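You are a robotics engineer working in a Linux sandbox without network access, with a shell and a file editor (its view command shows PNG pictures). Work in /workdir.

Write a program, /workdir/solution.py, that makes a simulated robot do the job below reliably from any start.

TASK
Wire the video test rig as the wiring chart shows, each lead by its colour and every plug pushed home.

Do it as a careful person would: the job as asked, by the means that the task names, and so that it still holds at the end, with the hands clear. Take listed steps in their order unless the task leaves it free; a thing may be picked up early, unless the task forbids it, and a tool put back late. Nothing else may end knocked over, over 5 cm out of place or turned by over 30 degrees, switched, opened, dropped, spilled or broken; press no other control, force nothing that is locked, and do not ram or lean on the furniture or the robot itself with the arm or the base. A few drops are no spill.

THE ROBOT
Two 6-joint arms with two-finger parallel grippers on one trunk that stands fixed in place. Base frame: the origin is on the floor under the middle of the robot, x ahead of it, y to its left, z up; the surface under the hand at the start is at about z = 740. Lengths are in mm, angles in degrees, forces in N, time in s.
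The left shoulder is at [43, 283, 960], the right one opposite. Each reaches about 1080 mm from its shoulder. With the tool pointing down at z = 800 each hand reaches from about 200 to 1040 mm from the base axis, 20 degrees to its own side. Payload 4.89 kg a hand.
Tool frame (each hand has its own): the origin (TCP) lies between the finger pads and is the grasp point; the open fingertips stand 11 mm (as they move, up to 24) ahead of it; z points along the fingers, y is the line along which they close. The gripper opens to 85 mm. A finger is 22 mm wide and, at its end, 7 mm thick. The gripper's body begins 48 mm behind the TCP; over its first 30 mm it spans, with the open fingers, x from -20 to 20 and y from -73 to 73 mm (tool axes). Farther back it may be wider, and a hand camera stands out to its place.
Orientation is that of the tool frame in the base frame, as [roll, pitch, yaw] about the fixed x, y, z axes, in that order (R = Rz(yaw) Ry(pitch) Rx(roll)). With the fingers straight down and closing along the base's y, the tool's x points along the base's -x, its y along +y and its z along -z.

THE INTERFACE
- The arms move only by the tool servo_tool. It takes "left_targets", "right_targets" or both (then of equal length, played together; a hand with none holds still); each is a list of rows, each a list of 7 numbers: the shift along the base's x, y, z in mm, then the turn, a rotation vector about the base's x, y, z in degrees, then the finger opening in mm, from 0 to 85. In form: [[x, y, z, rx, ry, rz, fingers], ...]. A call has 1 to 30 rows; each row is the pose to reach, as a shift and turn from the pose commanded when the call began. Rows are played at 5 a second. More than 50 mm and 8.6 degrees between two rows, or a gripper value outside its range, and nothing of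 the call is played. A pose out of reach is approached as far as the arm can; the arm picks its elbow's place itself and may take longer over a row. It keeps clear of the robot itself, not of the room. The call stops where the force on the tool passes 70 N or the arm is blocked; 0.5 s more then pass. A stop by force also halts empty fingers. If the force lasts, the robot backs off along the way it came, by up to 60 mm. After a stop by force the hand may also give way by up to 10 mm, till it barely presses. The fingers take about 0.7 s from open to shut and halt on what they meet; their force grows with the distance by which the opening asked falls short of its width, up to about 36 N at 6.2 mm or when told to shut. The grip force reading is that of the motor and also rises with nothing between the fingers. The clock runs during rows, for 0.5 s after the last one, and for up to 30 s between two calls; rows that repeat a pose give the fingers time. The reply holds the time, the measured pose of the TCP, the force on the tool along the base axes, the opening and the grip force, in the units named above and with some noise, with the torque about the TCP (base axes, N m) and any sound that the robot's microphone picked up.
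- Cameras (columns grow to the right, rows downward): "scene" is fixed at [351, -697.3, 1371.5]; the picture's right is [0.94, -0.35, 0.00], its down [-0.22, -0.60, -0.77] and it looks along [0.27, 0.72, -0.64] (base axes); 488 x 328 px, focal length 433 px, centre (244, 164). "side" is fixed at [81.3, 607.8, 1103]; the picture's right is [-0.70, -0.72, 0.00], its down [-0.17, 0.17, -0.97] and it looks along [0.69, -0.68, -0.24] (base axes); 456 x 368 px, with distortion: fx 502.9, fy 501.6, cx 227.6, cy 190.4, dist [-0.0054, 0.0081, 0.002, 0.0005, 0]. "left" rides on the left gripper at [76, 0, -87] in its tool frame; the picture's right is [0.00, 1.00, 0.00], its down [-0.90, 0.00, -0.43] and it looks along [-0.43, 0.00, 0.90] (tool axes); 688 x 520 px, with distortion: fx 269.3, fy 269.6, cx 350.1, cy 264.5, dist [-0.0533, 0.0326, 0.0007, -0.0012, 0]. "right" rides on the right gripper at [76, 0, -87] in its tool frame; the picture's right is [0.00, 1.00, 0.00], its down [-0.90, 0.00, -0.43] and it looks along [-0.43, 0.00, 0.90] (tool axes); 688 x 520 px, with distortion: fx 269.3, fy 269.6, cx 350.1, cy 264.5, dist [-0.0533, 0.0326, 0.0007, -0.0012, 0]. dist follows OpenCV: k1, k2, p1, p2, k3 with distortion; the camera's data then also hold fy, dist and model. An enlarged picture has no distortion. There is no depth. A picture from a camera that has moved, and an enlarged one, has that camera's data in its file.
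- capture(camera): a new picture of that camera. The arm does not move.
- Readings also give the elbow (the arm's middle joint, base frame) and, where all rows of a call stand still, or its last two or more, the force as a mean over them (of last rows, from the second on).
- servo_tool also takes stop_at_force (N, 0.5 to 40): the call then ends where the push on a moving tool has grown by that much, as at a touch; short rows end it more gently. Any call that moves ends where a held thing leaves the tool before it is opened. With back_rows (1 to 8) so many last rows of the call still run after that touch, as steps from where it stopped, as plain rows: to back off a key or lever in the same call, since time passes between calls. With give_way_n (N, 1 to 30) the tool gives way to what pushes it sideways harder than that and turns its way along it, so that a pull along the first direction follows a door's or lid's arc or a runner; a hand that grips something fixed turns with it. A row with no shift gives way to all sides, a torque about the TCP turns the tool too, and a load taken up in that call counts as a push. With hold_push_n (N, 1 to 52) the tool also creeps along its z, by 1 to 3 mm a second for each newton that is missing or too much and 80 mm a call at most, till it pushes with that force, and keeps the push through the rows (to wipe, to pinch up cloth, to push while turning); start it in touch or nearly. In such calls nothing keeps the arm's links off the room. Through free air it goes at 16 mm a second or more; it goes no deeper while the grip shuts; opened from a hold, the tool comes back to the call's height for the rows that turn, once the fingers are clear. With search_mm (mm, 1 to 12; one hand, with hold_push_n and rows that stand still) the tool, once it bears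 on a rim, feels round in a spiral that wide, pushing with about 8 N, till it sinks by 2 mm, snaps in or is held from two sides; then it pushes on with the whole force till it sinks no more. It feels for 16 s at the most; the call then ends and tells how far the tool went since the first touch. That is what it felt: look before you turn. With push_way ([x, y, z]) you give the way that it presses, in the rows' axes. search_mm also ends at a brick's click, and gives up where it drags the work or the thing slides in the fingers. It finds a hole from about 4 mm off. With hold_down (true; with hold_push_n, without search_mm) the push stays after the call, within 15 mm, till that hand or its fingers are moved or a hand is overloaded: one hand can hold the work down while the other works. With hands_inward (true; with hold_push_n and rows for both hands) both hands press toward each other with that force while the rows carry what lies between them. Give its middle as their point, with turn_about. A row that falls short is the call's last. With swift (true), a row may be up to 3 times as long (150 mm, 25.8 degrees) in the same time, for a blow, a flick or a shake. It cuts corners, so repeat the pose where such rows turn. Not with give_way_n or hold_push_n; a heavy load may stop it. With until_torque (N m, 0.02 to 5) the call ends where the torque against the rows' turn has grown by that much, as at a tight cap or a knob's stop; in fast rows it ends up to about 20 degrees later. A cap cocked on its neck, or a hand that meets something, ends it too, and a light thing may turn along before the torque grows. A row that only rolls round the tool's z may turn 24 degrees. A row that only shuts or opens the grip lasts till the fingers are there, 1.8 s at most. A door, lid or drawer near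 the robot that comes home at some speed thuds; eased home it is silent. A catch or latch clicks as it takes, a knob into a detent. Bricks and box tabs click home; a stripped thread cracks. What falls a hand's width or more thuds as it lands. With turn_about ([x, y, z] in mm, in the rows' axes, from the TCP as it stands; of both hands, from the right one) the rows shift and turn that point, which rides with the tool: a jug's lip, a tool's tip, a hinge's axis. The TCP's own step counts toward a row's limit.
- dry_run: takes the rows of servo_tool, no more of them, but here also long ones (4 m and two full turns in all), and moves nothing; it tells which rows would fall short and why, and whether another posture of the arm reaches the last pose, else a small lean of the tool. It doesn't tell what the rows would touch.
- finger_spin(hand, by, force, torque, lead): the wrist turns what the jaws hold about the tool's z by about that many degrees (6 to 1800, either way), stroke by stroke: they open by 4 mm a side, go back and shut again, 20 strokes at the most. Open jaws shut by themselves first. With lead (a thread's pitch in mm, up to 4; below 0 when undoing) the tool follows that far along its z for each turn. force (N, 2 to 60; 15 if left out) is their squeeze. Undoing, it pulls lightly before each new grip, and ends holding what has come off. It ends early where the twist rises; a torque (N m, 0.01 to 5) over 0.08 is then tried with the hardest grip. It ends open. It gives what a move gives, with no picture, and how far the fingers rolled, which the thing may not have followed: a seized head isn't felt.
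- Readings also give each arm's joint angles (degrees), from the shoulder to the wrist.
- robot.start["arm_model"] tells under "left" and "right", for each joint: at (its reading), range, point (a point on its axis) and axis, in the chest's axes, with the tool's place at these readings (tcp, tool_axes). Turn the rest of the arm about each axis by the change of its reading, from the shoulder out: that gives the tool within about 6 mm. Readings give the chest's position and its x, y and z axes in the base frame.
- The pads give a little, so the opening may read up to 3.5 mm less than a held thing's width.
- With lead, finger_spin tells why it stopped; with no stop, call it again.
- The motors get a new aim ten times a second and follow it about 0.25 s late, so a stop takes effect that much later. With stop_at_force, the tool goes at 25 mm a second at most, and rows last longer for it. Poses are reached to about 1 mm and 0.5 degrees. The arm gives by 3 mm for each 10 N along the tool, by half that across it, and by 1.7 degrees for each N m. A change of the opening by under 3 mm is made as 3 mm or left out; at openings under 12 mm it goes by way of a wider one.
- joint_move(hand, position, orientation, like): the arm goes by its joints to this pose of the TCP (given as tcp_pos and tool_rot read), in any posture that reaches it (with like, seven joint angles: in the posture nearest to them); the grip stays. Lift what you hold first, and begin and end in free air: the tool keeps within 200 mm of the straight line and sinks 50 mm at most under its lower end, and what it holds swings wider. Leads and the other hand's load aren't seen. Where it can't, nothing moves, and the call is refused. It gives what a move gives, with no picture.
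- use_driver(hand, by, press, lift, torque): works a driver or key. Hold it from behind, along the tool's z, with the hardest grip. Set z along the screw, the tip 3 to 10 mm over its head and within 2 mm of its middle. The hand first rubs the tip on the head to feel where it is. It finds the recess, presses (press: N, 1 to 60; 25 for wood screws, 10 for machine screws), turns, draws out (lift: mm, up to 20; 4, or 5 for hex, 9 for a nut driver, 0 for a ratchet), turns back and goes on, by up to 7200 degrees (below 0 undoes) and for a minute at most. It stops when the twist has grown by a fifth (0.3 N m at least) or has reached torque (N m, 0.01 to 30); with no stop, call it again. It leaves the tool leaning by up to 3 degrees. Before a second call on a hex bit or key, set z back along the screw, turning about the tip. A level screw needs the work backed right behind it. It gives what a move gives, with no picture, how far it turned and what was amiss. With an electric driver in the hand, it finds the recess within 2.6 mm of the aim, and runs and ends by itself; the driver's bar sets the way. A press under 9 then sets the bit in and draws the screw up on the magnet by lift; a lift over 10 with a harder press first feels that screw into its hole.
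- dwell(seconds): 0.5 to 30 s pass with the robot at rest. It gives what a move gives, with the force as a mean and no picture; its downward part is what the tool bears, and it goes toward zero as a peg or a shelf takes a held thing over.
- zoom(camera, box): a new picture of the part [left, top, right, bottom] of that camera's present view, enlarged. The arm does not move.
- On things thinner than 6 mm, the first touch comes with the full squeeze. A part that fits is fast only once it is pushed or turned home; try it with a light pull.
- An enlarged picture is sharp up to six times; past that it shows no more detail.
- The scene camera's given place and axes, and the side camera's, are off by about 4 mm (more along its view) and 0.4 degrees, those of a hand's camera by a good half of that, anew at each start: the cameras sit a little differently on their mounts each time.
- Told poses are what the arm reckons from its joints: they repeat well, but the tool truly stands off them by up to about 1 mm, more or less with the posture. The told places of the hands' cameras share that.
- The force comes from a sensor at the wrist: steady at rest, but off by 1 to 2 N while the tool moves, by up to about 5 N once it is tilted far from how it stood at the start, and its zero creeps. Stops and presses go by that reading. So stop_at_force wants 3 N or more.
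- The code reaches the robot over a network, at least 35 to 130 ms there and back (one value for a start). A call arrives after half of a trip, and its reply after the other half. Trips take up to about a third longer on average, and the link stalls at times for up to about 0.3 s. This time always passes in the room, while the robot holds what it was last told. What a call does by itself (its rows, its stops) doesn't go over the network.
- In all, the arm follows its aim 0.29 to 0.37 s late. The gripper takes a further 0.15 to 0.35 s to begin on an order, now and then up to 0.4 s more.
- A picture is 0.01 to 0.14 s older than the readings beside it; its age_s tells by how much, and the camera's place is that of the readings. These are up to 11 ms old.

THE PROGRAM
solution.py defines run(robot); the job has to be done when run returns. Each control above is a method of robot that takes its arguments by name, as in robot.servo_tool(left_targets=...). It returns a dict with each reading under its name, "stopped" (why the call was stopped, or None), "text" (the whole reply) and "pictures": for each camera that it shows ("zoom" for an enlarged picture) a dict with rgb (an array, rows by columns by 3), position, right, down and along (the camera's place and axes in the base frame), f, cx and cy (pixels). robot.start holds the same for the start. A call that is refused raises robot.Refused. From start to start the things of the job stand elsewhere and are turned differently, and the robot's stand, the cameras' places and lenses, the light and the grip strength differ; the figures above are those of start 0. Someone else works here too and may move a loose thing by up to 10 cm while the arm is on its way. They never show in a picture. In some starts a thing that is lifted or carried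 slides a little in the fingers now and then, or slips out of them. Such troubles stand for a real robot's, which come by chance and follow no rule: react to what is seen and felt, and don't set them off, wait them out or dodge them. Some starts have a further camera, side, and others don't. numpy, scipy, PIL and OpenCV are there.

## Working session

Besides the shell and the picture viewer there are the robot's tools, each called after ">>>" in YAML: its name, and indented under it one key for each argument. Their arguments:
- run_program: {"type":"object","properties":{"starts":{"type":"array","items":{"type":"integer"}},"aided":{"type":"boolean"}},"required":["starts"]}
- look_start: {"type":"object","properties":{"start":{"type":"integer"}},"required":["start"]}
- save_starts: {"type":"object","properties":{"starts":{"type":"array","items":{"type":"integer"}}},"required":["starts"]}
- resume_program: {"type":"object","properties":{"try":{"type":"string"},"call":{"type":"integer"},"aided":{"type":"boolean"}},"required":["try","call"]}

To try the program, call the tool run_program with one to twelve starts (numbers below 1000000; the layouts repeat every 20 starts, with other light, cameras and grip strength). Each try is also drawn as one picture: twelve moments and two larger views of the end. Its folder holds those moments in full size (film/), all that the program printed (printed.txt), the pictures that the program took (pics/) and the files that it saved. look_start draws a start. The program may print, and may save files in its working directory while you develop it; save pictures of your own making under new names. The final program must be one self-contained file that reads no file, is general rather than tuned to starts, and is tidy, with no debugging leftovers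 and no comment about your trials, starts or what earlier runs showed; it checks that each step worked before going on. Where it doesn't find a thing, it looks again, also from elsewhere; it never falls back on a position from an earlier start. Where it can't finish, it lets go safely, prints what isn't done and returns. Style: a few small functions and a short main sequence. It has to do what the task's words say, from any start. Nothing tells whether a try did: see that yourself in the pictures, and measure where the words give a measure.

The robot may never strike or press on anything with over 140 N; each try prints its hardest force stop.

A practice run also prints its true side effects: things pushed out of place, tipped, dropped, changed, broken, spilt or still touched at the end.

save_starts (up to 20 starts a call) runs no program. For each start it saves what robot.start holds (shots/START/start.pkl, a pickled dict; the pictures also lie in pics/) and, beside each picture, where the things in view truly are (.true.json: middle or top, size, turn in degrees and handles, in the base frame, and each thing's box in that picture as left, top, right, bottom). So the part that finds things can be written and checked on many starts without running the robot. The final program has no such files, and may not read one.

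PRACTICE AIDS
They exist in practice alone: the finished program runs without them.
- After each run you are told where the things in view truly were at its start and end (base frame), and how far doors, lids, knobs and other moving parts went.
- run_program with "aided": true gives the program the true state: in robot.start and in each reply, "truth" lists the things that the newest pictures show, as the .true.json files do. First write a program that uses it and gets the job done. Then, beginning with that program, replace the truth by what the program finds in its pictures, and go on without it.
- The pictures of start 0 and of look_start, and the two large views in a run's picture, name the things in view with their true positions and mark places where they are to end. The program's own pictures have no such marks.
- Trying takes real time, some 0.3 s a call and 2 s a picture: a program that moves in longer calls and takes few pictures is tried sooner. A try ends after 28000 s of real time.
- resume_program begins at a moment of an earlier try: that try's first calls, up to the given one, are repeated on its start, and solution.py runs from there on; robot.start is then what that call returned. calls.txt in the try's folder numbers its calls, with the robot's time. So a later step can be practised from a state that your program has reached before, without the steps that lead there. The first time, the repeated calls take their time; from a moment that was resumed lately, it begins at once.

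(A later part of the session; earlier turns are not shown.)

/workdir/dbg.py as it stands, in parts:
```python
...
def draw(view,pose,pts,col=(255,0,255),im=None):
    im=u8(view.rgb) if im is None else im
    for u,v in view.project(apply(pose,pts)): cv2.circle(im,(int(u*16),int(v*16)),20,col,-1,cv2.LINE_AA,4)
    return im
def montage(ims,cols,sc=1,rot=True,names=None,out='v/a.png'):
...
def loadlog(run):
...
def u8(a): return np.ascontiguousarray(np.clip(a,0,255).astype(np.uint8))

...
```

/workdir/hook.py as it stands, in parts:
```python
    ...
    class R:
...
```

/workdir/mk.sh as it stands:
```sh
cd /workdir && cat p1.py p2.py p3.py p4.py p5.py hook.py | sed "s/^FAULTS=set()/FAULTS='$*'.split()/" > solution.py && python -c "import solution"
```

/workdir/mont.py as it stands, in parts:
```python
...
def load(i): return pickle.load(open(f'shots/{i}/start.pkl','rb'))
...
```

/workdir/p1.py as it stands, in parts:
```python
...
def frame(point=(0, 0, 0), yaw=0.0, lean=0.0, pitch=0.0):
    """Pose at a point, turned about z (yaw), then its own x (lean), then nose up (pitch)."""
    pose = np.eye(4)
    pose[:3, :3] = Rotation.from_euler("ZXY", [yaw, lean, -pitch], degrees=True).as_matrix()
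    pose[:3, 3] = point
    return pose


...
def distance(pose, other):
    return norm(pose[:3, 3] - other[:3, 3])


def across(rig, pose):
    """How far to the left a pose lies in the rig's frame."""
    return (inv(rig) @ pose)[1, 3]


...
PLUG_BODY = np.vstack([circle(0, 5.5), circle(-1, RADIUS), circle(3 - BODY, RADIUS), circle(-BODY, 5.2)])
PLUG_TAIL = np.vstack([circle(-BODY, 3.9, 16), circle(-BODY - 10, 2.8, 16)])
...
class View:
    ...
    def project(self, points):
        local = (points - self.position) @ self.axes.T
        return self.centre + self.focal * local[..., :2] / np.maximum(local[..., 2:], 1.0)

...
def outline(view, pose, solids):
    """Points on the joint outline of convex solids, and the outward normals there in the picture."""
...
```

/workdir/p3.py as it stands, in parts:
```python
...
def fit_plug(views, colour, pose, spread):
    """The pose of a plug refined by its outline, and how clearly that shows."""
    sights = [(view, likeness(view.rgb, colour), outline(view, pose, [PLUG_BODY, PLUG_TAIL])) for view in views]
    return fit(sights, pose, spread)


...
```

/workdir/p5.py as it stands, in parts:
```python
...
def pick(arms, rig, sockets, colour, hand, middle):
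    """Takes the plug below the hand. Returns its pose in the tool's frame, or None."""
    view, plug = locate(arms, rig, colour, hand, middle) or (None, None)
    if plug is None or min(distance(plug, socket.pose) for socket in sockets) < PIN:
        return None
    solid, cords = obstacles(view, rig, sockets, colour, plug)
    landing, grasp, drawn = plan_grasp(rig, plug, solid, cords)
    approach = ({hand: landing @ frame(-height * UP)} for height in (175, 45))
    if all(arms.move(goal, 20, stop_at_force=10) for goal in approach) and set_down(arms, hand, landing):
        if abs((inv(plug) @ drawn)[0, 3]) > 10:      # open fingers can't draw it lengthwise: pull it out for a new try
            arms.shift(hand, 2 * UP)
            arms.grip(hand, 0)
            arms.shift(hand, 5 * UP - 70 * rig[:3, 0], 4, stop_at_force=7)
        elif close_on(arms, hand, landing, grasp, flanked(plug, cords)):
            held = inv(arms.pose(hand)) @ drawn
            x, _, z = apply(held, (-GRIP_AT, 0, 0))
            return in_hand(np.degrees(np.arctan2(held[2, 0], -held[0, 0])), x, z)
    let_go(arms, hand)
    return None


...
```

```bash
cd /workdir && cat t3.py; cat dev.py; cat dbg.py | head -60; python - <<'E'
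import pickle
L=pickle.load(open('runs/033_start217/log.pkl','rb'))
print([(i,e['who'],e['hand']) for i,e in enumerate(L) if e.get('jpg') is not None][-8:])
E
```

```text
exec(open('dev.py').read())
import sys
ims=[];names=[]
for a in sys.argv[1].split():
    r,ii=a.split(':'); L=loadlog(r)
    for i in ii.split(','):
        if i[0]=='t': i=min((k for k,e in enumerate(L) if 'view' in e and e['who'] in('<listcomp>','look_both') and e['hand'][0]==i[1] and e['t']>=float(i[2:])))
        i=int(i); ims.append(overlay(L[i])); names.append('%s#%d'%(r[-2:],i))
montage(ims,int(sys.argv[2]),float(sys.argv[3]),names=names)
exec(''.join(open(f).read() for f in('p1.py','p2.py','p3.py','p4.py','p5.py','dbg.py')))
import pickle, glob, time
from PIL import Image
np.set_printoptions(precision=2,suppress=True,linewidth=200)
def T(pr):
    t=np.eye(4); t[:3,3]=pr[0]; t[:3,:3]=pr[1]; return t
def draw(view,pose,pts,col=(255,0,255),im=None):
    im=u8(view.rgb) if im is None else im
    for u,v in view.project(apply(pose,pts)): cv2.circle(im,(int(u*16),int(v*16)),20,col,-1,cv2.LINE_AA,4)
    return im
def montage(ims,cols,sc=1,rot=True,names=None,out='v/a.png'):
    o=[]
    for k,i in enumerate(ims):
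        if i.dtype!=np.uint8: i=u8(i if i.max()>2 else i*255)
        if i.ndim==2: i=np.dstack([i]*3)
        i=cv2.resize(np.ascontiguousarray(i[::-1,::-1] if rot else i),None,fx=sc,fy=sc,interpolation=cv2.INTER_AREA)
        if names: cv2.putText(i,str(names[k]),(3,14),0,0.5,(255,0,255),1)
        o.append(i)
    w=max(i.shape[1] for i in o); h=max(i.shape[0] for i in o)
    M=np.zeros((h*((len(o)+cols-1)//cols),w*cols,3),np.uint8)
    for k,i in enumerate(o): M[(k//cols)*h:(k//cols)*h+i.shape[0],(k%cols)*w:(k%cols)*w+i.shape[1]]=i
    Image.fromarray(M).save(out)
def loadlog(run):
    L=pickle.load(open(sorted(glob.glob(f'runs/{run}*'))[-1]+'/log.pkl','rb'))
    tint={}
    for e in L:
        if 'jpg' in e:
            e['pic']=dict(rgb=cv2.imdecode(e['jpg'],1),right=e['axes'][0],down=e['axes'][1],along=e['axes'][2],f=e['f'],cx=e['c'][0],cy=e['c'][1])
            if e['who']=='calibrate':
                g=fit_pads(View(e['pic'],e['position'],1),e['tool'],e['gap'])[2]; tint[e['hand']]=g/g[1]
    L=[Lazy(e) for e in L]
    for e in L:
        if 'jpg' in e: e['tint']=1 if e['who']=='calibrate' else tint.get(e['hand'],1)
    return L
def overlay(e):
    im=u8(e['view'].rgb)
    for k,c,p0,p,con in e['fits']:
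        pts=np.vstack([outline(e['view'],p,g)[0] for g in ([PLUG_BODY,PLUG_TAIL,PLUG_PIN],[PLUG_BODY[PLUG_BODY[:,2]>6.4]],[PLUG_BODY[-8:]])]) if k=='plug' else np.vstack([circle(0,RING,16),circle(0,HOLE,8)])
        draw(e['view'],p,pts,im=im)
    return im

def ang(p): y,l,q=Rotation.from_matrix(p[:3,:3]).as_euler('ZXY',degrees=True); return np.array([y,l,-q])

def u8(a): return np.ascontiguousarray(np.clip(a,0,255).astype(np.uint8))

class Lazy(dict):
    def __contains__(self,k): return dict.__contains__(self,'jpg' if k=='view' else k)
    def __missing__(self,k):
        if k!='view': raise KeyError(k)
        self['view']=View(self['pic'],self['position'],self['tint']); return self['view']
[(345, 'locate', 'right'), (347, 'locate', 'right'), (360, 'line_up', 'left'), (361, 'line_up', 'left'), (372, 'line_up', 'right'), (373, 'line_up', 'right'), (382, 'look_both', 'left'), (383, 'look_both', 'right')]
```

```bash
cd /workdir && cat > t5.py <<'E'
exec(open('dev.py').read())
import sys
ims=[]
for run in sys.argv[1:]:
    L=loadlog(run); R=[e for e in L if e['who']=='rig'][0]; rig=R['rig']
    S=[[p,c] for p,c in R['sockets']]
    for e in L:
        for k,c,p0,p,con in (e['fits'] if 'jpg' in e else []):
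            if k=='ring' and con>0.25:
                s=min(S,key=lambda s:distance(s[0],p)); s[0]=p
    for e in [e for e in L if e['who']=='look_both'][-2:]:
        v=e['view']; im=u8(v.rgb); ps=[]
        for p,c in S:
            if abs(across(rig,p)-across(rig,frame(v.position)))<200:
                plug,con=fit_plug([v],c,p@frame((-3,0,0)),(4,2,0,0,0,0))
                print(c,'%.1f c%.2f'%(-(inv(p)@plug)[0,3],con),end=' | ')
                draw(v,plug,outline(v,plug,[PLUG_BODY,PLUG_TAIL])[0],im=im); ps.append(v.project(p[:3,3]))
        print()
        ps=np.array(ps); u0,v0=(ps.min(0)-(40,50)).astype(int); u1,v1=(ps.max(0)+(40,110)).astype(int)
        ims.append(im[max(v0,0):v1,max(u0,0):u1])
montage(ims,1,2)
E
python t5.py 033_start217
```

```text
white -1.2 c0.53 | orange 3.8 c0.35 | white -0.6 c0.53 | orange 4.9 c0.47 | red -1.5 c0.53 | green -1.4 c0.52 | blue -2.1 c0.48 | yellow -1.3 c0.53 | 
yellow -1.0 c0.53 | green -0.5 c0.53 | blue -0.9 c0.52 | red 0.3 c0.46 | purple -1.1 c0.53 | purple -2.2 c0.52 | 
```

View /workdir/v/a.png

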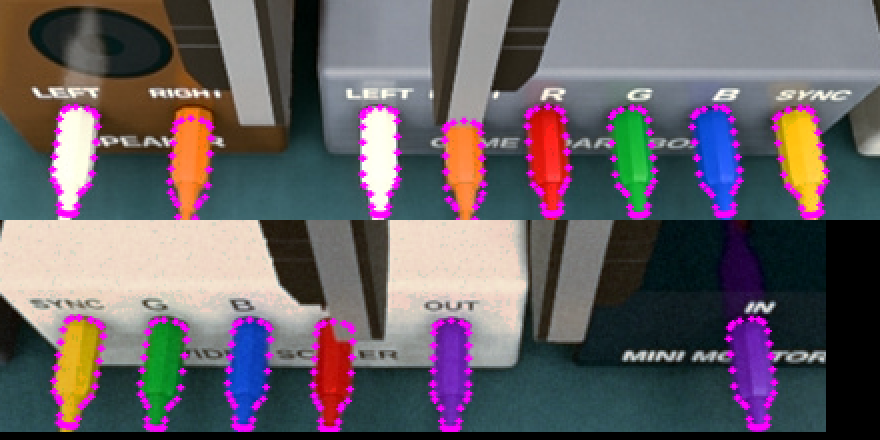

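```bash
cd /workdir; sh mk.sh drop
```

```text
(no output)
```

>>> run_program:
  starts: [210,201,203,205,206,207,209,211,212,213]
  aided: true

```text
start 210: the program ran to its end; ended at 1157 s after 486 calls; force stops 0; side effects: none; picture: runs/034_start210/film.png
truly, at the start (base frame, mm): video lead middle [703.0, 68.0, 753.0]; jack plug middle [542.0, 235.0, 756.0], turned -24.0 degrees; jack plug middle [863.0, -100.0, 756.0], turned 30.0 degrees; audio lead middle [781.0, -59.0, 753.0]; jack plug middle [620.0, 108.0, 756.0], turned -26.0 degrees; jack plug middle [942.0, -226.0, 756.0], turned -4.0 degrees; video lead middle [666.0, 16.0, 753.0]; jack plug middle [505.0, 183.0, 756.0], turned -26.0 degrees; jack plug middle [827.0, -151.0, 756.0], turned -4.0 degrees; video lead middle [727.0, -92.0, 753.0]; jack plug middle [566.0, 75.0, 756.0], turned -23.0 degrees; jack plug middle [888.0, -259.0, 756.0], turned 19.0 degrees; audio lead middle [609.0, -14.0, 753.0]; jack plug middle [448.0, 153.0, 756.0], turned 5.0 degrees; jack plug middle [770.0, -181.0, 756.0], turned 25.0 degrees; video lead middle [690.0, -144.0, 753.0]
truly, at the end (base frame, mm): video lead middle [698.0, -58.0, 769.0]; jack plug middle [727.0, 83.0, 792.0], turned 121.0 degrees; jack plug middle [841.0, -36.0, 792.0], turned -47.0 degrees; audio lead middle [536.0, 108.0, 771.0]; jack plug middle [589.0, 227.0, 792.0], turned -15.0 degrees; jack plug middle [661.0, 152.0, 792.0], turned -87.0 degrees; video lead middle [845.0, -213.0, 770.0]; jack plug middle [894.0, -91.0, 792.0], turned -46.0 degrees; jack plug middle [971.0, -171.0, 792.0], turned 177.0 degrees; video lead middle [696.0, -40.0, 778.0]; jack plug middle [683.0, 129.0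, 792.0], turned 93.0 degrees; jack plug middle [863.0, -59.0, 792.0], turned -108.0 degrees; audio lead middle [510.0, 134.0, 772.0]; jack plug middle [559.0, 258.0, 792.0], turned 92.0 degrees; jack plug middle [638.0, 176.0, 792.0], turned 60.0 degrees; video lead middle [684.0, -46.0, 771.0]
snapped 14 max gap 4.9

start 201: the program ran to its end; ended at 1419 s after 555 calls; force stops 0; side effects: none; picture: runs/034_start201/film.png
truly, at the start (base frame, mm): video lead middle [735.0, -7.0, 753.0]; jack plug middle [736.0, 225.0, 756.0], turned -68.0 degrees; jack plug middle [735.0, -239.0, 756.0], turned -14.0 degrees; audio lead middle [704.0, -152.0, 753.0]; jack plug middle [705.0, 79.0, 756.0], turned -70.0 degrees; jack plug middle [703.0, -385.0, 756.0], turned -48.0 degrees; video lead middle [673.0, -18.0, 753.0]; jack plug middle [674.0, 214.0, 756.0], turned -70.0 degrees; jack plug middle [673.0, -250.0, 756.0], turned -48.0 degrees; video lead middle [642.0, -138.0, 753.0]; jack plug middle [643.0, 94.0, 756.0], turned -67.0 degrees; jack plug middle [641.0, -370.0, 756.0], turned -25.0 degrees; audio lead middle [611.0, 0.0, 753.0]; jack plug middle [612.0, 232.0, 756.0], turned -39.0 degrees; jack plug middle [611.0, -232.0, 756.0], turned -19.0 degrees; video lead middle [580.0, -150.0, 753.0]
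truly, at the end (base frame, mm): video lead middle [645.0, -93.0, 769.0]; jack plug middle [764.0, -12.0, 792.0], turned 26.0 degrees; jack plug middle [763.0, -177.0, 792.0], turned 104.0 degrees; audio lead middle [644.0, 138.0, 770.0]; jack plug middle [764.0, 187.0, 792.0], turned 79.0 degrees; jack plug middle [764.0, 84.0, 792.0], turned -126.0 degrees; video lead middle [643.0, -307.0, 770.0]; jack plug middle [763.0, -253.0, 792.0], turned -87.0 degrees; jack plug middle [763.0, -365.0, 792.0], turned 169.0 degrees; video lead middle [662.0, -75.0, 780.0]; jack plug middle [764.0, 52.0, 792.0], turned 74.0 degrees; jack plug middle [763.0, -209.0, 792.0], turned 143.0 degrees; audio lead middle [644.0, 175.0, 771.0]; jack plug middle [765.0, 231.0, 792.0], turned -176.0 degrees; jack plug middle [764.0, 116.0, 792.0], turned 66.0 degrees; video lead middle [643.0, -73.0, 771.0]
snapped 14 max gap 2.5

start 203: the program ran to its end; ended at 1365 s after 555 calls; force stops 0; side effects: none; picture: runs/034_start203/film.png
truly, at the start (base frame, mm): video lead middle [692.0, 198.0, 753.0]; jack plug middle [692.0, 430.0, 756.0], turned -59.0 degrees; jack plug middle [692.0, -34.0, 756.0], turned -20.0 degrees; audio lead middle [661.0, 52.0, 753.0]; jack plug middle [661.0, 284.0, 756.0], turned -62.0 degrees; jack plug middle [661.0, -180.0, 756.0], turned -53.0 degrees; video lead middle [630.0, 186.0, 753.0]; jack plug middle [630.0, 418.0, 756.0], turned -62.0 degrees; jack plug middle [630.0, -46.0, 756.0], turned -53.0 degrees; video lead middle [599.0, 66.0, 753.0]; jack plug middle [599.0, 298.0, 756.0], turned -63.0 degrees; jack plug middle [599.0, -166.0, 756.0], turned -32.0 degrees; audio lead middle [568.0, 204.0, 753.0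]; jack plug middle [568.0, 436.0, 756.0], turned -40.0 degrees; jack plug middle [568.0, -28.0, 756.0], turned -24.0 degrees; video lead middle [537.0, 54.0, 753.0]
truly, at the end (base frame, mm): video lead middle [602.0, 111.0, 769.0]; jack plug middle [721.0, 192.0, 792.0], turned 65.0 degrees; jack plug middle [720.0, 28.0, 792.0], turned 118.0 degrees; audio lead middle [600.0, 342.0, 770.0]; jack plug middle [721.0, 391.0, 792.0], turned 33.0 degrees; jack plug middle [720.0, 288.0, 792.0], turned -91.0 degrees; video lead middle [600.0, -101.0, 770.0]; jack plug middle [720.0, -48.0, 792.0], turned -37.0 degrees; jack plug middle [720.0, -160.0, 792.0], turned 108.0 degrees; video lead middle [613.0, 126.0, 778.0]; jack plug middle [721.0, 256.0, 792.0], turned 18.0 degrees; jack plug middle [720.0, -4.0, 792.0], turned -175.0 degrees; audio lead middle [600.0, 380.0, 771.0]; jack plug middle [721.0, 435.0, 792.0], turned 125.0 degrees; jack plug middle [720.0, 320.0, 792.0], turned -87.0 degrees; video lead middle [600.0, 131.0, 770.0]
snapped 14 max gap 4.8

start 205: the program ran to its end; ended at 1060 s after 443 calls; force stops 0; side effects: none; picture: runs/034_start205/film.png
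truly, at the start (base frame, mm): video lead middle [692.0, 148.0, 753.0]; jack plug middle [692.0, 380.0, 756.0], turned -59.0 degrees; jack plug middle [692.0, -84.0, 756.0], turned -20.0 degrees; audio lead middle [661.0, 2.0, 753.0]; jack plug middle [661.0, 234.0, 756.0], turned -62.0 degrees; jack plug middle [661.0, -230.0, 756.0], turned -53.0 degrees; video lead middle [630.0, 136.0, 753.0]; jack plug middle [630.0, 368.0, 756.0], turned -62.0 degrees; jack plug middle [630.0, -96.0, 756.0], turned -53.0 degrees; video lead middle [599.0, 16.0, 753.0]; jack plug middle [599.0, 248.0, 756.0], turned -63.0 degrees; jack plug middle [599.0, -216.0, 756.0], turned -32.0 degrees; audio lead middle [568.0, 154.0, 753.0]; jack plug middle [568.0, 386.0, 756.0], turned -40.0 degrees; jack plug middle [568.0, -78.0, 756.0], turned -24.0 degrees; video lead middle [537.0, 4.0, 753.0]
truly, at the end (base frame, mm): video lead middle [602.0, 61.0, 769.0]; jack plug middle [720.0, 142.0, 792.0], turned -3.0 degrees; jack plug middle [720.0, -22.0, 792.0], turned -90.0 degrees; audio lead middle [600.0, 291.0, 770.0]; jack plug middle [720.0, 341.0, 792.0], turned 61.0 degrees; jack plug middle [720.0, 238.0, 792.0], turned 163.0 degrees; video lead middle [600.0, -153.0, 770.0]; jack plug middle [720.0, -98.0, 792.0], turned 17.0 degrees; jack plug middle [720.0, -210.0, 792.0], turned 126.0 degrees; video lead middle [613.0, 75.0, 778.0]; jack plug middle [720.0, 206.0, 792.0], turned 53.0 degrees; jack plug middle [720.0, -54.0, 792.0], turned 142.0 degrees; audio lead middle [600.0, 329.0, 771.0]; jack plug middle [720.0, 385.0, 792.0], turned 113.0 degrees; jack plug middle [720.0, 270.0, 792.0], turned 9.0 degrees; video lead middle [599.0, 80.0, 771.0]
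snapped 14 max gap 2.6

start 206: the program ran to its end; ended at 1076 s after 458 calls; force stops 0; side effects: none; picture: runs/034_start206/film.png
truly, at the start (base frame, mm): video lead middle [677.0, -7.0, 753.0]; jack plug middle [679.0, 225.0, 756.0], turned -68.0 degrees; jack plug middle [676.0, -239.0, 756.0], turned -14.0 degrees; audio lead middle [645.0, -152.0, 753.0]; jack plug middle [647.0, 79.0, 756.0], turned -70.0 degrees; jack plug middle [644.0, -385.0, 756.0], turned -48.0 degrees; video lead middle [615.0, -18.0, 753.0]; jack plug middle [617.0, 214.0, 756.0], turned -70.0 degrees; jack plug middle [614.0, -250.0, 756.0], turned -48.0 degrees; video lead middle [583.0, -138.0, 753.0]; jack plug middle [585.0, 94.0, 756.0], turned -67.0 degrees; jack plug middle [582.0, -370.0, 756.0], turned -25.0 degrees; audio lead middle [554.0, 0.0, 753.0]; jack plug middle [555.0, 232.0, 756.0], turned -40.0 degrees; jack plug middle [552.0, -232.0, 756.0], turned -19.0 degrees; video lead middle [521.0, -150.0, 753.0]
truly, at the end (base frame, mm): video lead middle [587.0, -93.0, 769.0]; jack plug middle [706.0, -13.0, 792.0], turned 68.0 degrees; jack plug middle [705.0, -177.0, 792.0], turned 99.0 degrees; audio lead middle [586.0, 136.0, 770.0]; jack plug middle [707.0, 186.0, 792.0], turned 80.0 degrees; jack plug middle [706.0, 83.0, 792.0], turned 106.0 degrees; video lead middle [585.0, -308.0, 768.0]; jack plug middle [704.0, -253.0, 792.0], turned 64.0 degrees; jack plug middle [703.0, -365.0, 792.0], turned 149.0 degrees; video lead middle [598.0, -79.0, 778.0]; jack plug middle [706.0, 51.0, 792.0], turned 59.0 degrees; jack plug middle [704.0, -209.0, 792.0], turned -103.0 degrees; audio lead middle [586.0, 175.0,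 772.0]; jack plug middle [708.0, 230.0, 792.0], turned 65.0 degrees; jack plug middle [707.0, 115.0, 792.0], turned -31.0 degrees; video lead middle [585.0, -75.0, 770.0]
snapped 14 max gap 2.1

start 207: the program ran to its end; ended at 1279 s after 521 calls; force stops 0; side effects: none; picture: runs/034_start207/film.png
truly, at the start (base frame, mm): video lead middle [728.0, 193.0, 753.0]; jack plug middle [730.0, 425.0, 756.0], turned -68.0 degrees; jack plug middle [725.0, -39.0, 756.0], turned -15.0 degrees; audio lead middle [695.0, 48.0, 753.0]; jack plug middle [697.0, 279.0, 756.0], turned -70.0 degrees; jack plug middle [692.0, -185.0, 756.0], turned -48.0 degrees; video lead middle [665.0, 182.0, 753.0]; jack plug middle [668.0, 414.0, 756.0], turned -70.0 degrees; jack plug middle [663.0, -50.0, 756.0], turned -48.0 degrees; video lead middle [633.0, 62.0, 753.0]; jack plug middle [636.0, 294.0, 756.0], turned -67.0 degrees; jack plug middle [631.0, -170.0, 756.0], turned -26.0 degrees; audio lead middle [604.0, 200.0, 753.0]; jack plug middle [606.0, 432.0, 756.0], turned -40.0 degrees; jack plug middle [601.0, -32.0, 756.0], turned -19.0 degrees; video lead middle [571.0, 51.0, 753.0]
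truly, at the end (base frame, mm): video lead middle [636.0, 107.0, 770.0]; jack plug middle [756.0, 187.0, 792.0], turned -90.0 degrees; jack plug middle [754.0, 23.0, 792.0], turned -91.0 degrees; audio lead middle [637.0, 337.0, 770.0]; jack plug middle [758.0, 386.0, 792.0], turned 75.0 degrees; jack plug middle [757.0, 283.0, 792.0], turned -90.0 degrees; video lead middle [632.0, -106.0, 770.0]; jack plug middle [753.0, -53.0, 792.0], turned 21.0 degrees; jack plug middle [752.0, -165.0, 792.0], turned 124.0 degrees; video lead middle [648.0, 122.0, 778.0]; jack plug middle [756.0, 251.0, 792.0], turned 63.0 degrees; jack plug middle [754.0, -9.0, 792.0], turned -117.0 degrees; audio lead middle [637.0, 378.0, 772.0]; jack plug middle [759.0, 430.0, 792.0], turned 154.0 degrees; jack plug middle [757.0, 315.0, 792.0], turned -89.0 degrees; video lead middle [634.0, 125.0, 771.0]
snapped 14 max gap 0.7

start 209: the program ran to its end; ended at 1516 s after 616 calls; force stops 0; side effects: none; picture: runs/034_start209/film.png
truly, at the start (base frame, mm): video lead middle [679.0, 56.0, 753.0]; jack plug middle [682.0, 288.0, 756.0], turned -150.0 degrees; jack plug middle [676.0, -176.0, 756.0], turned 1.0 degrees; audio lead middle [646.0, -89.0, 753.0]; jack plug middle [649.0, 142.0, 756.0], turned -151.0 degrees; jack plug middle [642.0, -321.0, 756.0], turned -5.0 degrees; video lead middle [617.0, 45.0, 753.0]; jack plug middle [620.0, 277.0, 756.0], turned -150.0 degrees; jack plug middle [613.0, -187.0, 756.0], turned -3.0 degrees; video lead middle [584.0, -75.0, 753.0]; jack plug middle [587.0, 157.0, 756.0], turned -146.0 degrees; jack plug middle [581.0, -307.0, 756.0], turned -5.0 degrees; audio lead middle [555.0, 64.0, 753.0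]; jack plug middle [559.0, 296.0, 756.0], turned -144.0 degrees; jack plug middle [552.0, -168.0, 756.0], turned -3.0 degrees; video lead middle [522.0, -86.0, 753.0]
truly, at the end (base frame, mm): video lead middle [587.0, -30.0, 769.0]; jack plug middle [706.0, 49.0, 792.0], turned 77.0 degrees; jack plug middle [705.0, -115.0, 792.0], turned 100.0 degrees; audio lead middle [587.0, 199.0, 770.0]; jack plug middle [707.0, 247.0, 792.0], turned 79.0 degrees; jack plug middle [707.0, 145.0, 792.0], turned 117.0 degrees; video lead middle [583.0, -242.0, 770.0]; jack plug middle [704.0, -191.0, 792.0], turned 3.0 degrees; jack plug middle [703.0, -303.0, 792.0], turned 142.0 degrees; video lead middle [598.0, -16.0, 778.0]; jack plug middle [707.0, 113.0, 792.0], turned 52.0 degrees; jack plug middle [705.0, -147.0, 792.0], turned 129.0 degrees; audio lead middle [587.0, 237.0, 772.0]; jack plug middle [708.0, 291.0, 792.0], turned 121.0 degrees; jack plug middle [708.0, 177.0, 792.0], turned 47.0 degrees; video lead middle [585.0, -11.0, 770.0]
snapped 14 max gap 2.7

start 211: the program ran to its end; ended at 1260 s after 514 calls; force stops 0; side effects: none; picture: runs/034_start211/film.png
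truly, at the start (base frame, mm): video lead middle [696.0, 97.0, 753.0]; jack plug middle [693.0, 329.0, 756.0], turned -67.0 degrees; jack plug middle [697.0, -135.0, 756.0], turned -13.0 degrees; audio lead middle [666.0, -50.0, 753.0]; jack plug middle [664.0, 182.0, 756.0], turned -69.0 degrees; jack plug middle [668.0, -282.0, 756.0], turned -47.0 degrees; video lead middle [633.0, 84.0, 753.0]; jack plug middle [631.0, 316.0, 756.0], turned -69.0 degrees; jack plug middle [636.0, -148.0, 756.0], turned -47.0 degrees; video lead middle [604.0, -36.0, 753.0]; jack plug middle [602.0, 196.0, 756.0], turned -66.0 degrees; jack plug middle [606.0, -268.0, 756.0], turned -25.0 degrees; audio lead middle [572.0, 102.0, 753.0]; jack plug middle [569.0, 334.0, 756.0], turned -39.0 degrees; jack plug middle [573.0, -130.0, 756.0], turned -18.0 degrees; video lead middle [542.0, -49.0, 753.0]
truly, at the end (base frame, mm): video lead middle [606.0, 8.0, 769.0]; jack plug middle [724.0, 90.0, 792.0], turned 79.0 degrees; jack plug middle [725.0, -73.0, 792.0], turned 107.0 degrees; audio lead middle [602.0, 238.0, 770.0]; jack plug middle [722.0, 290.0, 792.0], turned -66.0 degrees; jack plug middle [723.0, 186.0, 792.0], turned 171.0 degrees; video lead middle [608.0, -207.0, 768.0]; jack plug middle [726.0, -149.0, 792.0], turned 67.0 degrees; jack plug middle [727.0, -261.0, 792.0], turned 116.0 degrees; video lead middle [617.0, 23.0, 778.0]; jack plug middle [723.0, 154.0, 792.0], turned -20.0 degrees; jack plug middle [726.0, -105.0, 792.0], turned -116.0 degrees; audio lead middle [601.0, 276.0, 772.0]; jack plug middle [722.0, 334.0, 792.0], turned 7.0 degrees; jack plug middle [723.0, 219.0, 792.0], turned -18.0 degrees; video lead middle [604.0, 27.0, 770.0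]
snapped 14 max gap 2.2

start 212: the program ran to its end; ended at 1163 s after 484 calls; force stops 0; side effects: none; picture: runs/034_start212/film.png
truly, at the start (base frame, mm): video lead middle [674.0, 40.0, 753.0]; jack plug middle [673.0, 272.0, 756.0], turned -68.0 degrees; jack plug middle [674.0, -192.0, 756.0], turned -14.0 degrees; audio lead middle [643.0, -106.0, 753.0]; jack plug middle [642.0, 126.0, 756.0], turned -69.0 degrees; jack plug middle [643.0, -338.0, 756.0], turned -47.0 degrees; video lead middle [611.0, 28.0, 753.0]; jack plug middle [611.0, 260.0, 756.0], turned -69.0 degrees; jack plug middle [612.0, -204.0, 756.0], turned -47.0 degrees; video lead middle [581.0, -92.0, 753.0]; jack plug middle [580.0, 140.0, 756.0], turned -66.0 degrees; jack plug middle [581.0, -324.0, 756.0], turned -25.0 degrees; audio lead middle [550.0, 46.0, 753.0]; jack plug middle [549.0, 278.0, 756.0], turned -39.0 degrees; jack plug middle [550.0, -186.0, 756.0], turned -18.0 degrees; video lead middle [519.0, -104.0, 753.0]
truly, at the end (base frame, mm): video lead middle [583.0, -47.0, 770.0]; jack plug middle [702.0, 35.0, 792.0], turned -89.0 degrees; jack plug middle [702.0, -130.0, 792.0], turned -90.0 degrees; audio lead middle [581.0, 183.0, 770.0]; jack plug middle [701.0, 234.0, 792.0], turned 81.0 degrees; jack plug middle [702.0, 131.0, 792.0], turned 122.0 degrees; video lead middle [582.0, -260.0, 770.0]; jack plug middle [703.0, -206.0, 792.0], turned 50.0 degrees; jack plug middle [703.0, -318.0, 792.0], turned 137.0 degrees; video lead middle [595.0, -33.0, 778.0]; jack plug middle [702.0, 99.0, 792.0], turned 63.0 degrees; jack plug middle [702.0, -162.0, 792.0], turned 109.0 degrees; audio lead middle [580.0, 222.0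, 772.0]; jack plug middle [701.0, 277.0, 792.0], turned 114.0 degrees; jack plug middle [702.0, 163.0, 792.0], turned 47.0 degrees; video lead middle [581.0, -29.0, 771.0]
snapped 14 max gap 3.1

start 213: the program ran to its end; ended at 1122 s after 452 calls; force stops 0; side effects: none; picture: runs/034_start213/film.png
truly, at the start (base frame, mm): video lead middle [690.0, 94.0, 753.0]; jack plug middle [697.0, 326.0, 756.0], turned -70.0 degrees; jack plug middle [682.0, -138.0, 756.0], turned -16.0 degrees; audio lead middle [654.0, -51.0, 753.0]; jack plug middle [662.0, 181.0, 756.0], turned -71.0 degrees; jack plug middle [647.0, -283.0, 756.0], turned -49.0 degrees; video lead middle [627.0, 84.0, 753.0]; jack plug middle [635.0, 316.0, 756.0], turned -71.0 degrees; jack plug middle [620.0, -148.0, 756.0], turned -49.0 degrees; video lead middle [593.0, -35.0, 753.0]; jack plug middle [600.0, 197.0, 756.0], turned -69.0 degrees; jack plug middle [585.0, -267.0, 756.0], turned -27.0 degrees; audio lead middle [566.0, 104.0, 753.0]; jack plug middle [574.0, 336.0, 756.0], turned -41.0 degrees; jack plug middle [558.0, -128.0, 756.0], turned -20.0 degrees; video lead middle [530.0, -45.0, 753.0]
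truly, at the end (base frame, mm): video lead middle [597.0, 10.0, 769.0]; jack plug middle [718.0, 87.0, 792.0], turned 77.0 degrees; jack plug middle [713.0, -76.0, 792.0], turned 94.0 degrees; audio lead middle [602.0, 240.0, 770.0]; jack plug middle [725.0, 286.0, 792.0], turned 73.0 degrees; jack plug middle [721.0, 183.0, 792.0], turned 138.0 degrees; video lead middle [588.0, -202.0, 770.0]; jack plug middle [710.0, -152.0, 792.0], turned -39.0 degrees; jack plug middle [706.0, -265.0, 792.0], turned -102.0 degrees; video lead middle [609.0, 24.0, 778.0]; jack plug middle [720.0, 151.0, 792.0], turned 38.0 degrees; jack plug middle [712.0, -108.0, 792.0], turned 135.0 degrees; audio lead middle [603.0, 278.0, 772.0]; jack plug middle [726.0, 330.0, 792.0], turned 168.0 degrees; jack plug middle [722.0, 215.0, 792.0], turned -4.0 degrees; video lead middle [595.0, 29.0, 770.0]
snapped 14 max gap 2.6
```

```bash
cd /workdir; python stats4.py 034 260 | cut -c1-300; python - <<'E'
import pickle
L=pickle.load(open('runs/034_start201/log.pkl','rb'))
e=[e for e in L if e.get('truth')][-1]
t=e['truth']
print(type(t), len(t))
t=t if isinstance(t,list) else list(t.values())
for x in t[:40]: print(str(x)[:230])
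E
```

```text
034_start201
    419 red: T419 F(l,carry1 0.2) !carry T510 @-149,163,4/92 @-131,-320,8/-94 * *
    641 orange: T641 F(r,carry0 0.9) !carry T734 @-89,163,7/81 @-73,-316,15/-95 pull SLIP !carry T832 @-84,170,7/84 @-71,-317,8/-95 * *
    1102 white: T1102 F(r,carry0 0.8) !carry T1191 @-164,314,6/91 @-164,-173,6/-91 SLIP !carry T1287 @-177,314,8/90 @-164,-175,8/-83 * *
034_start203
    44 blue: T44 F(r,carry0 0.5) !carry moved(-6,-0) T131 @-63,307,8/89 @-63,-181,7/-90 * *
    608 orange: T608 SLIP !carry T692 @-90,159,7/91 @-72,-330,8/-82 F(l,carry0 1.0) !carry T788 @-100,155,6/93 @-70,-332,8/-78 * *
    922 purple: T922 F(r,carry0 0.8) !carry T1012 @-98,300,8/82 @-108,-183,7/-91 * *
    1144 white: T1144 F(l,carry1 0.2) !carry T1235 @-174,311,6/88 @-166,-178,7/-86 * *
034_start205
    394 red: T394 F(r,carry0 0.8) !carry T478 @-130,175,4/91 @-131,-311,7/-93 * *
    848 white: T848 SLIP !carry T931 @-160,306,4/85 @-164,-179,6/-80 * *
034_start206
    277 green: T277 F(r,carry1 0.2) !carry T364 @-222,302,7/89 @-221,-182,6/-90 * *
    727 purple: T727 F(l,carry0 0.8) !carry T813 @-105,283,8/88 @-103,-198,4/-78 * *
034_start207
    46 blue: T46 F(r,carry0 0.7) !carry T134 @-70,310,7/106 @-58,-175,5/-89 * *
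    263 yellow: T263 F(l,carry1 0.4) !carry T353 @-193,156,6/86 @-190,-332,5/-90 * *
    481 green: T481 F(r,carry0 0.6) !carry T568 @-228,300,6/90 @-224,-187,7/-91 * *
    693 red: T693 F(r,carry0 0.7) !carry T778 @-134,174,6/91 @-129,-314,7/-93 * *
034_start209
    159 yellow: T159 F(r,carry0 0.8) !carry T243 @-196,163,6/87 @-193,-323,7/-89 pull !carry T334 @-196,165,6/87 @-193,-325,6/-89 * *
    458 green: T458 pull !carry T542 @-228,300,7/89 @-225,-192,8/-90 F(r,carry0 0.6) !carry T634 @-227,301,6/89 @-224,-185,7/-90 * *
    756 red: T756 pull !carry T839 @-134,172,6/89 @-132,-319,6/-88 F(r,carry0 0.8) !carry T932 @-134,173,6/91 @-129,-313,6/-93 pull !carry T1024 @-133,175,5/92 @-129,-315,7/-92 * *
034_start210
    394 red: T394 F(l,carry0 0.9) !carry T479 @-131,167,7/87 @-134,-318,7/-92 * *
    600 orange: T600 F(l,carry0 0.6) !carry T681 @-91,156,7/91 @-70,-330,7/-86 * *
    810 purple: T810 F(r,carry0 0.6) !carry T897 @-98,298,8/83 @-105,-185,8/-90 * *
034_start211
    279 green: T279 F(r,carry1 0.6) !carry T369 @-222,305,7/83 @-201,-165,5/-88 * *
    605 orange: T605 F(l,carry0 0.7) !carry T692 @-94,156,6/91 @-70,-331,7/-83 * *
    822 purple: T822 F(l,carry0 0.5) !carry T909 @-102,283,7/88 @-104,-199,7/-80 * *
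    1040 white: T1040 F(r,carry0 0.9) !carry T1131 @-161,314,6/88 @-167,-170,4/-92 * *
034_start212
    43 blue: T43 F(l,carry0 0.5) !carry T129 @-72,300,5/92 @-70,-187,4/-97 * *
    254 yellow: T254 F(r,carry0 0.7) !carry T338 @-192,166,6/85 @-194,-321,6/-88 * *
    580 red: T580 F(r,carry1 0.7) !carry T670 @-124,181,7/62 @-168,-280,7/-88 * *
034_start213
    45 blue: T45 F(r,carry0 0.9) !carry T137 @-65,304,4/88 @-60,-181,6/-88 * *
    764 purple: T764 SLIP !carry T856 @-98,298,6/82 @-126,-186,7/-89 * *
<class 'list'> 16
{'name': 'video lead', 'centre': [645.0, -93.0, 769.0], 'corners': [[585.0, -52.0, 754.0], [592.0, -127.0, 755.0], [738.0, -177.0, 791.0], [739.0, -12.0, 791.0]], 'top_z': 791.0}
{'name': 'jack plug', 'centre': [764.0, -12.0, 792.0], 'size': [13.0, 13.0, 54.0], 'yaw': 26.0, 'tilt': 90, 'foot_top_z': [785.0, 799.0]}
{'name': 'jack plug', 'centre': [763.0, -177.0, 792.0], 'size': [13.0, 13.0, 54.0], 'yaw': 104.0, 'tilt': 90, 'foot_top_z': [785.0, 799.0]}
{'name': 'audio lead', 'centre': [644.0, 138.0, 770.0], 'corners': [[590.0, 186.0, 755.0], [587.0, 100.0, 757.0], [739.0, 84.0, 792.0], [739.0, 187.0, 792.0]], 'top_z': 792.0}
{'name': 'jack plug', 'centre': [764.0, 187.0, 792.0], 'size': [13.0, 13.0, 54.0], 'yaw': 79.0, 'tilt': 90, 'foot_top_z': [785.0, 799.0]}
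{'name': 'jack plug', 'centre': [764.0, 84.0, 792.0], 'size': [13.0, 13.0, 54.0], 'yaw': -126.0, 'tilt': 90, 'foot_top_z': [785.0, 799.0]}
{'name': 'video lead', 'centre': [643.0, -307.0, 770.0], 'corners': [[592.0, -254.0, 755.0], [591.0, -349.0, 756.0], [738.0, -365.0, 792.0], [738.0, -252.0, 791.0]], 'top_z': 792.0}
{'name': 'jack plug', 'centre': [763.0, -253.0, 792.0], 'size': [13.0, 13.0, 54.0], 'yaw': -87.0, 'tilt': 91, 'foot_top_z': [784.0, 799.0]}
{'name': 'jack plug', 'centre': [763.0, -365.0, 792.0], 'size': [13.0, 13.0, 54.0], 'yaw': 169.0, 'tilt': 90, 'foot_top_z': [785.0, 799.0]}
{'name': 'video lead', 'centre': [662.0, -75.0, 780.0], 'corners': [[681.0, 55.0, 772.0], [644.0, -173.0, 779.0], [738.0, -209.0, 791.0], [739.0, 52.0, 791.0]], 'top_z': 791.0}
{'name': 'jack plug', 'centre': [764.0, 52.0, 792.0], 'size': [13.0, 13.0, 54.0], 'yaw': 74.0, 'tilt': 91, 'foot_top_z': [785.0, 799.0]}
{'name': 'jack plug', 'centre': [763.0, -209.0, 792.0], 'size': [13.0, 13.0, 54.0], 'yaw': 143.0, 'tilt': 90, 'foot_top_z': [785.0, 799.0]}
{'name': 'audio lead', 'centre': [644.0, 175.0, 771.0], 'corners': [[581.0, 217.0, 756.0], [588.0, 137.0, 758.0], [739.0, 116.0, 793.0], [740.0, 231.0, 792.0]], 'top_z': 793.0}
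{'name': 'jack plug', 'centre': [765.0, 231.0, 792.0], 'size': [13.0, 13.0, 54.0], 'yaw': -176.0, 'tilt': 90, 'foot_top_z': [785.0, 799.0]}
{'name': 'jack plug', 'centre': [764.0, 116.0, 792.0], 'size': [13.0, 13.0, 54.0], 'yaw': 66.0, 'tilt': 89, 'foot_top_z': [785.0, 799.0]}
{'name': 'video lead', 'centre': [643.0, -73.0, 771.0], 'corners': [[575.0, -97.0, 756.0], [738.0, -113.0, 791.0], [739.0, -44.0, 791.0], [594.0, -23.0, 757.0]], 'top_z': 791.0}
```

```bash
cd /workdir && sed -i 's/pull it out for a new try/pull it out and take it anew/' p5.py && awk 'length>120{print FILENAME": "FNR": "$0}' p5.py; sh mk.sh drop late aim
```

```text
p5.py: 125:         if abs((inv(plug) @ drawn)[0, 3]) > 10:      # open fingers can't draw it lengthwise: pull it out and take it anew
```

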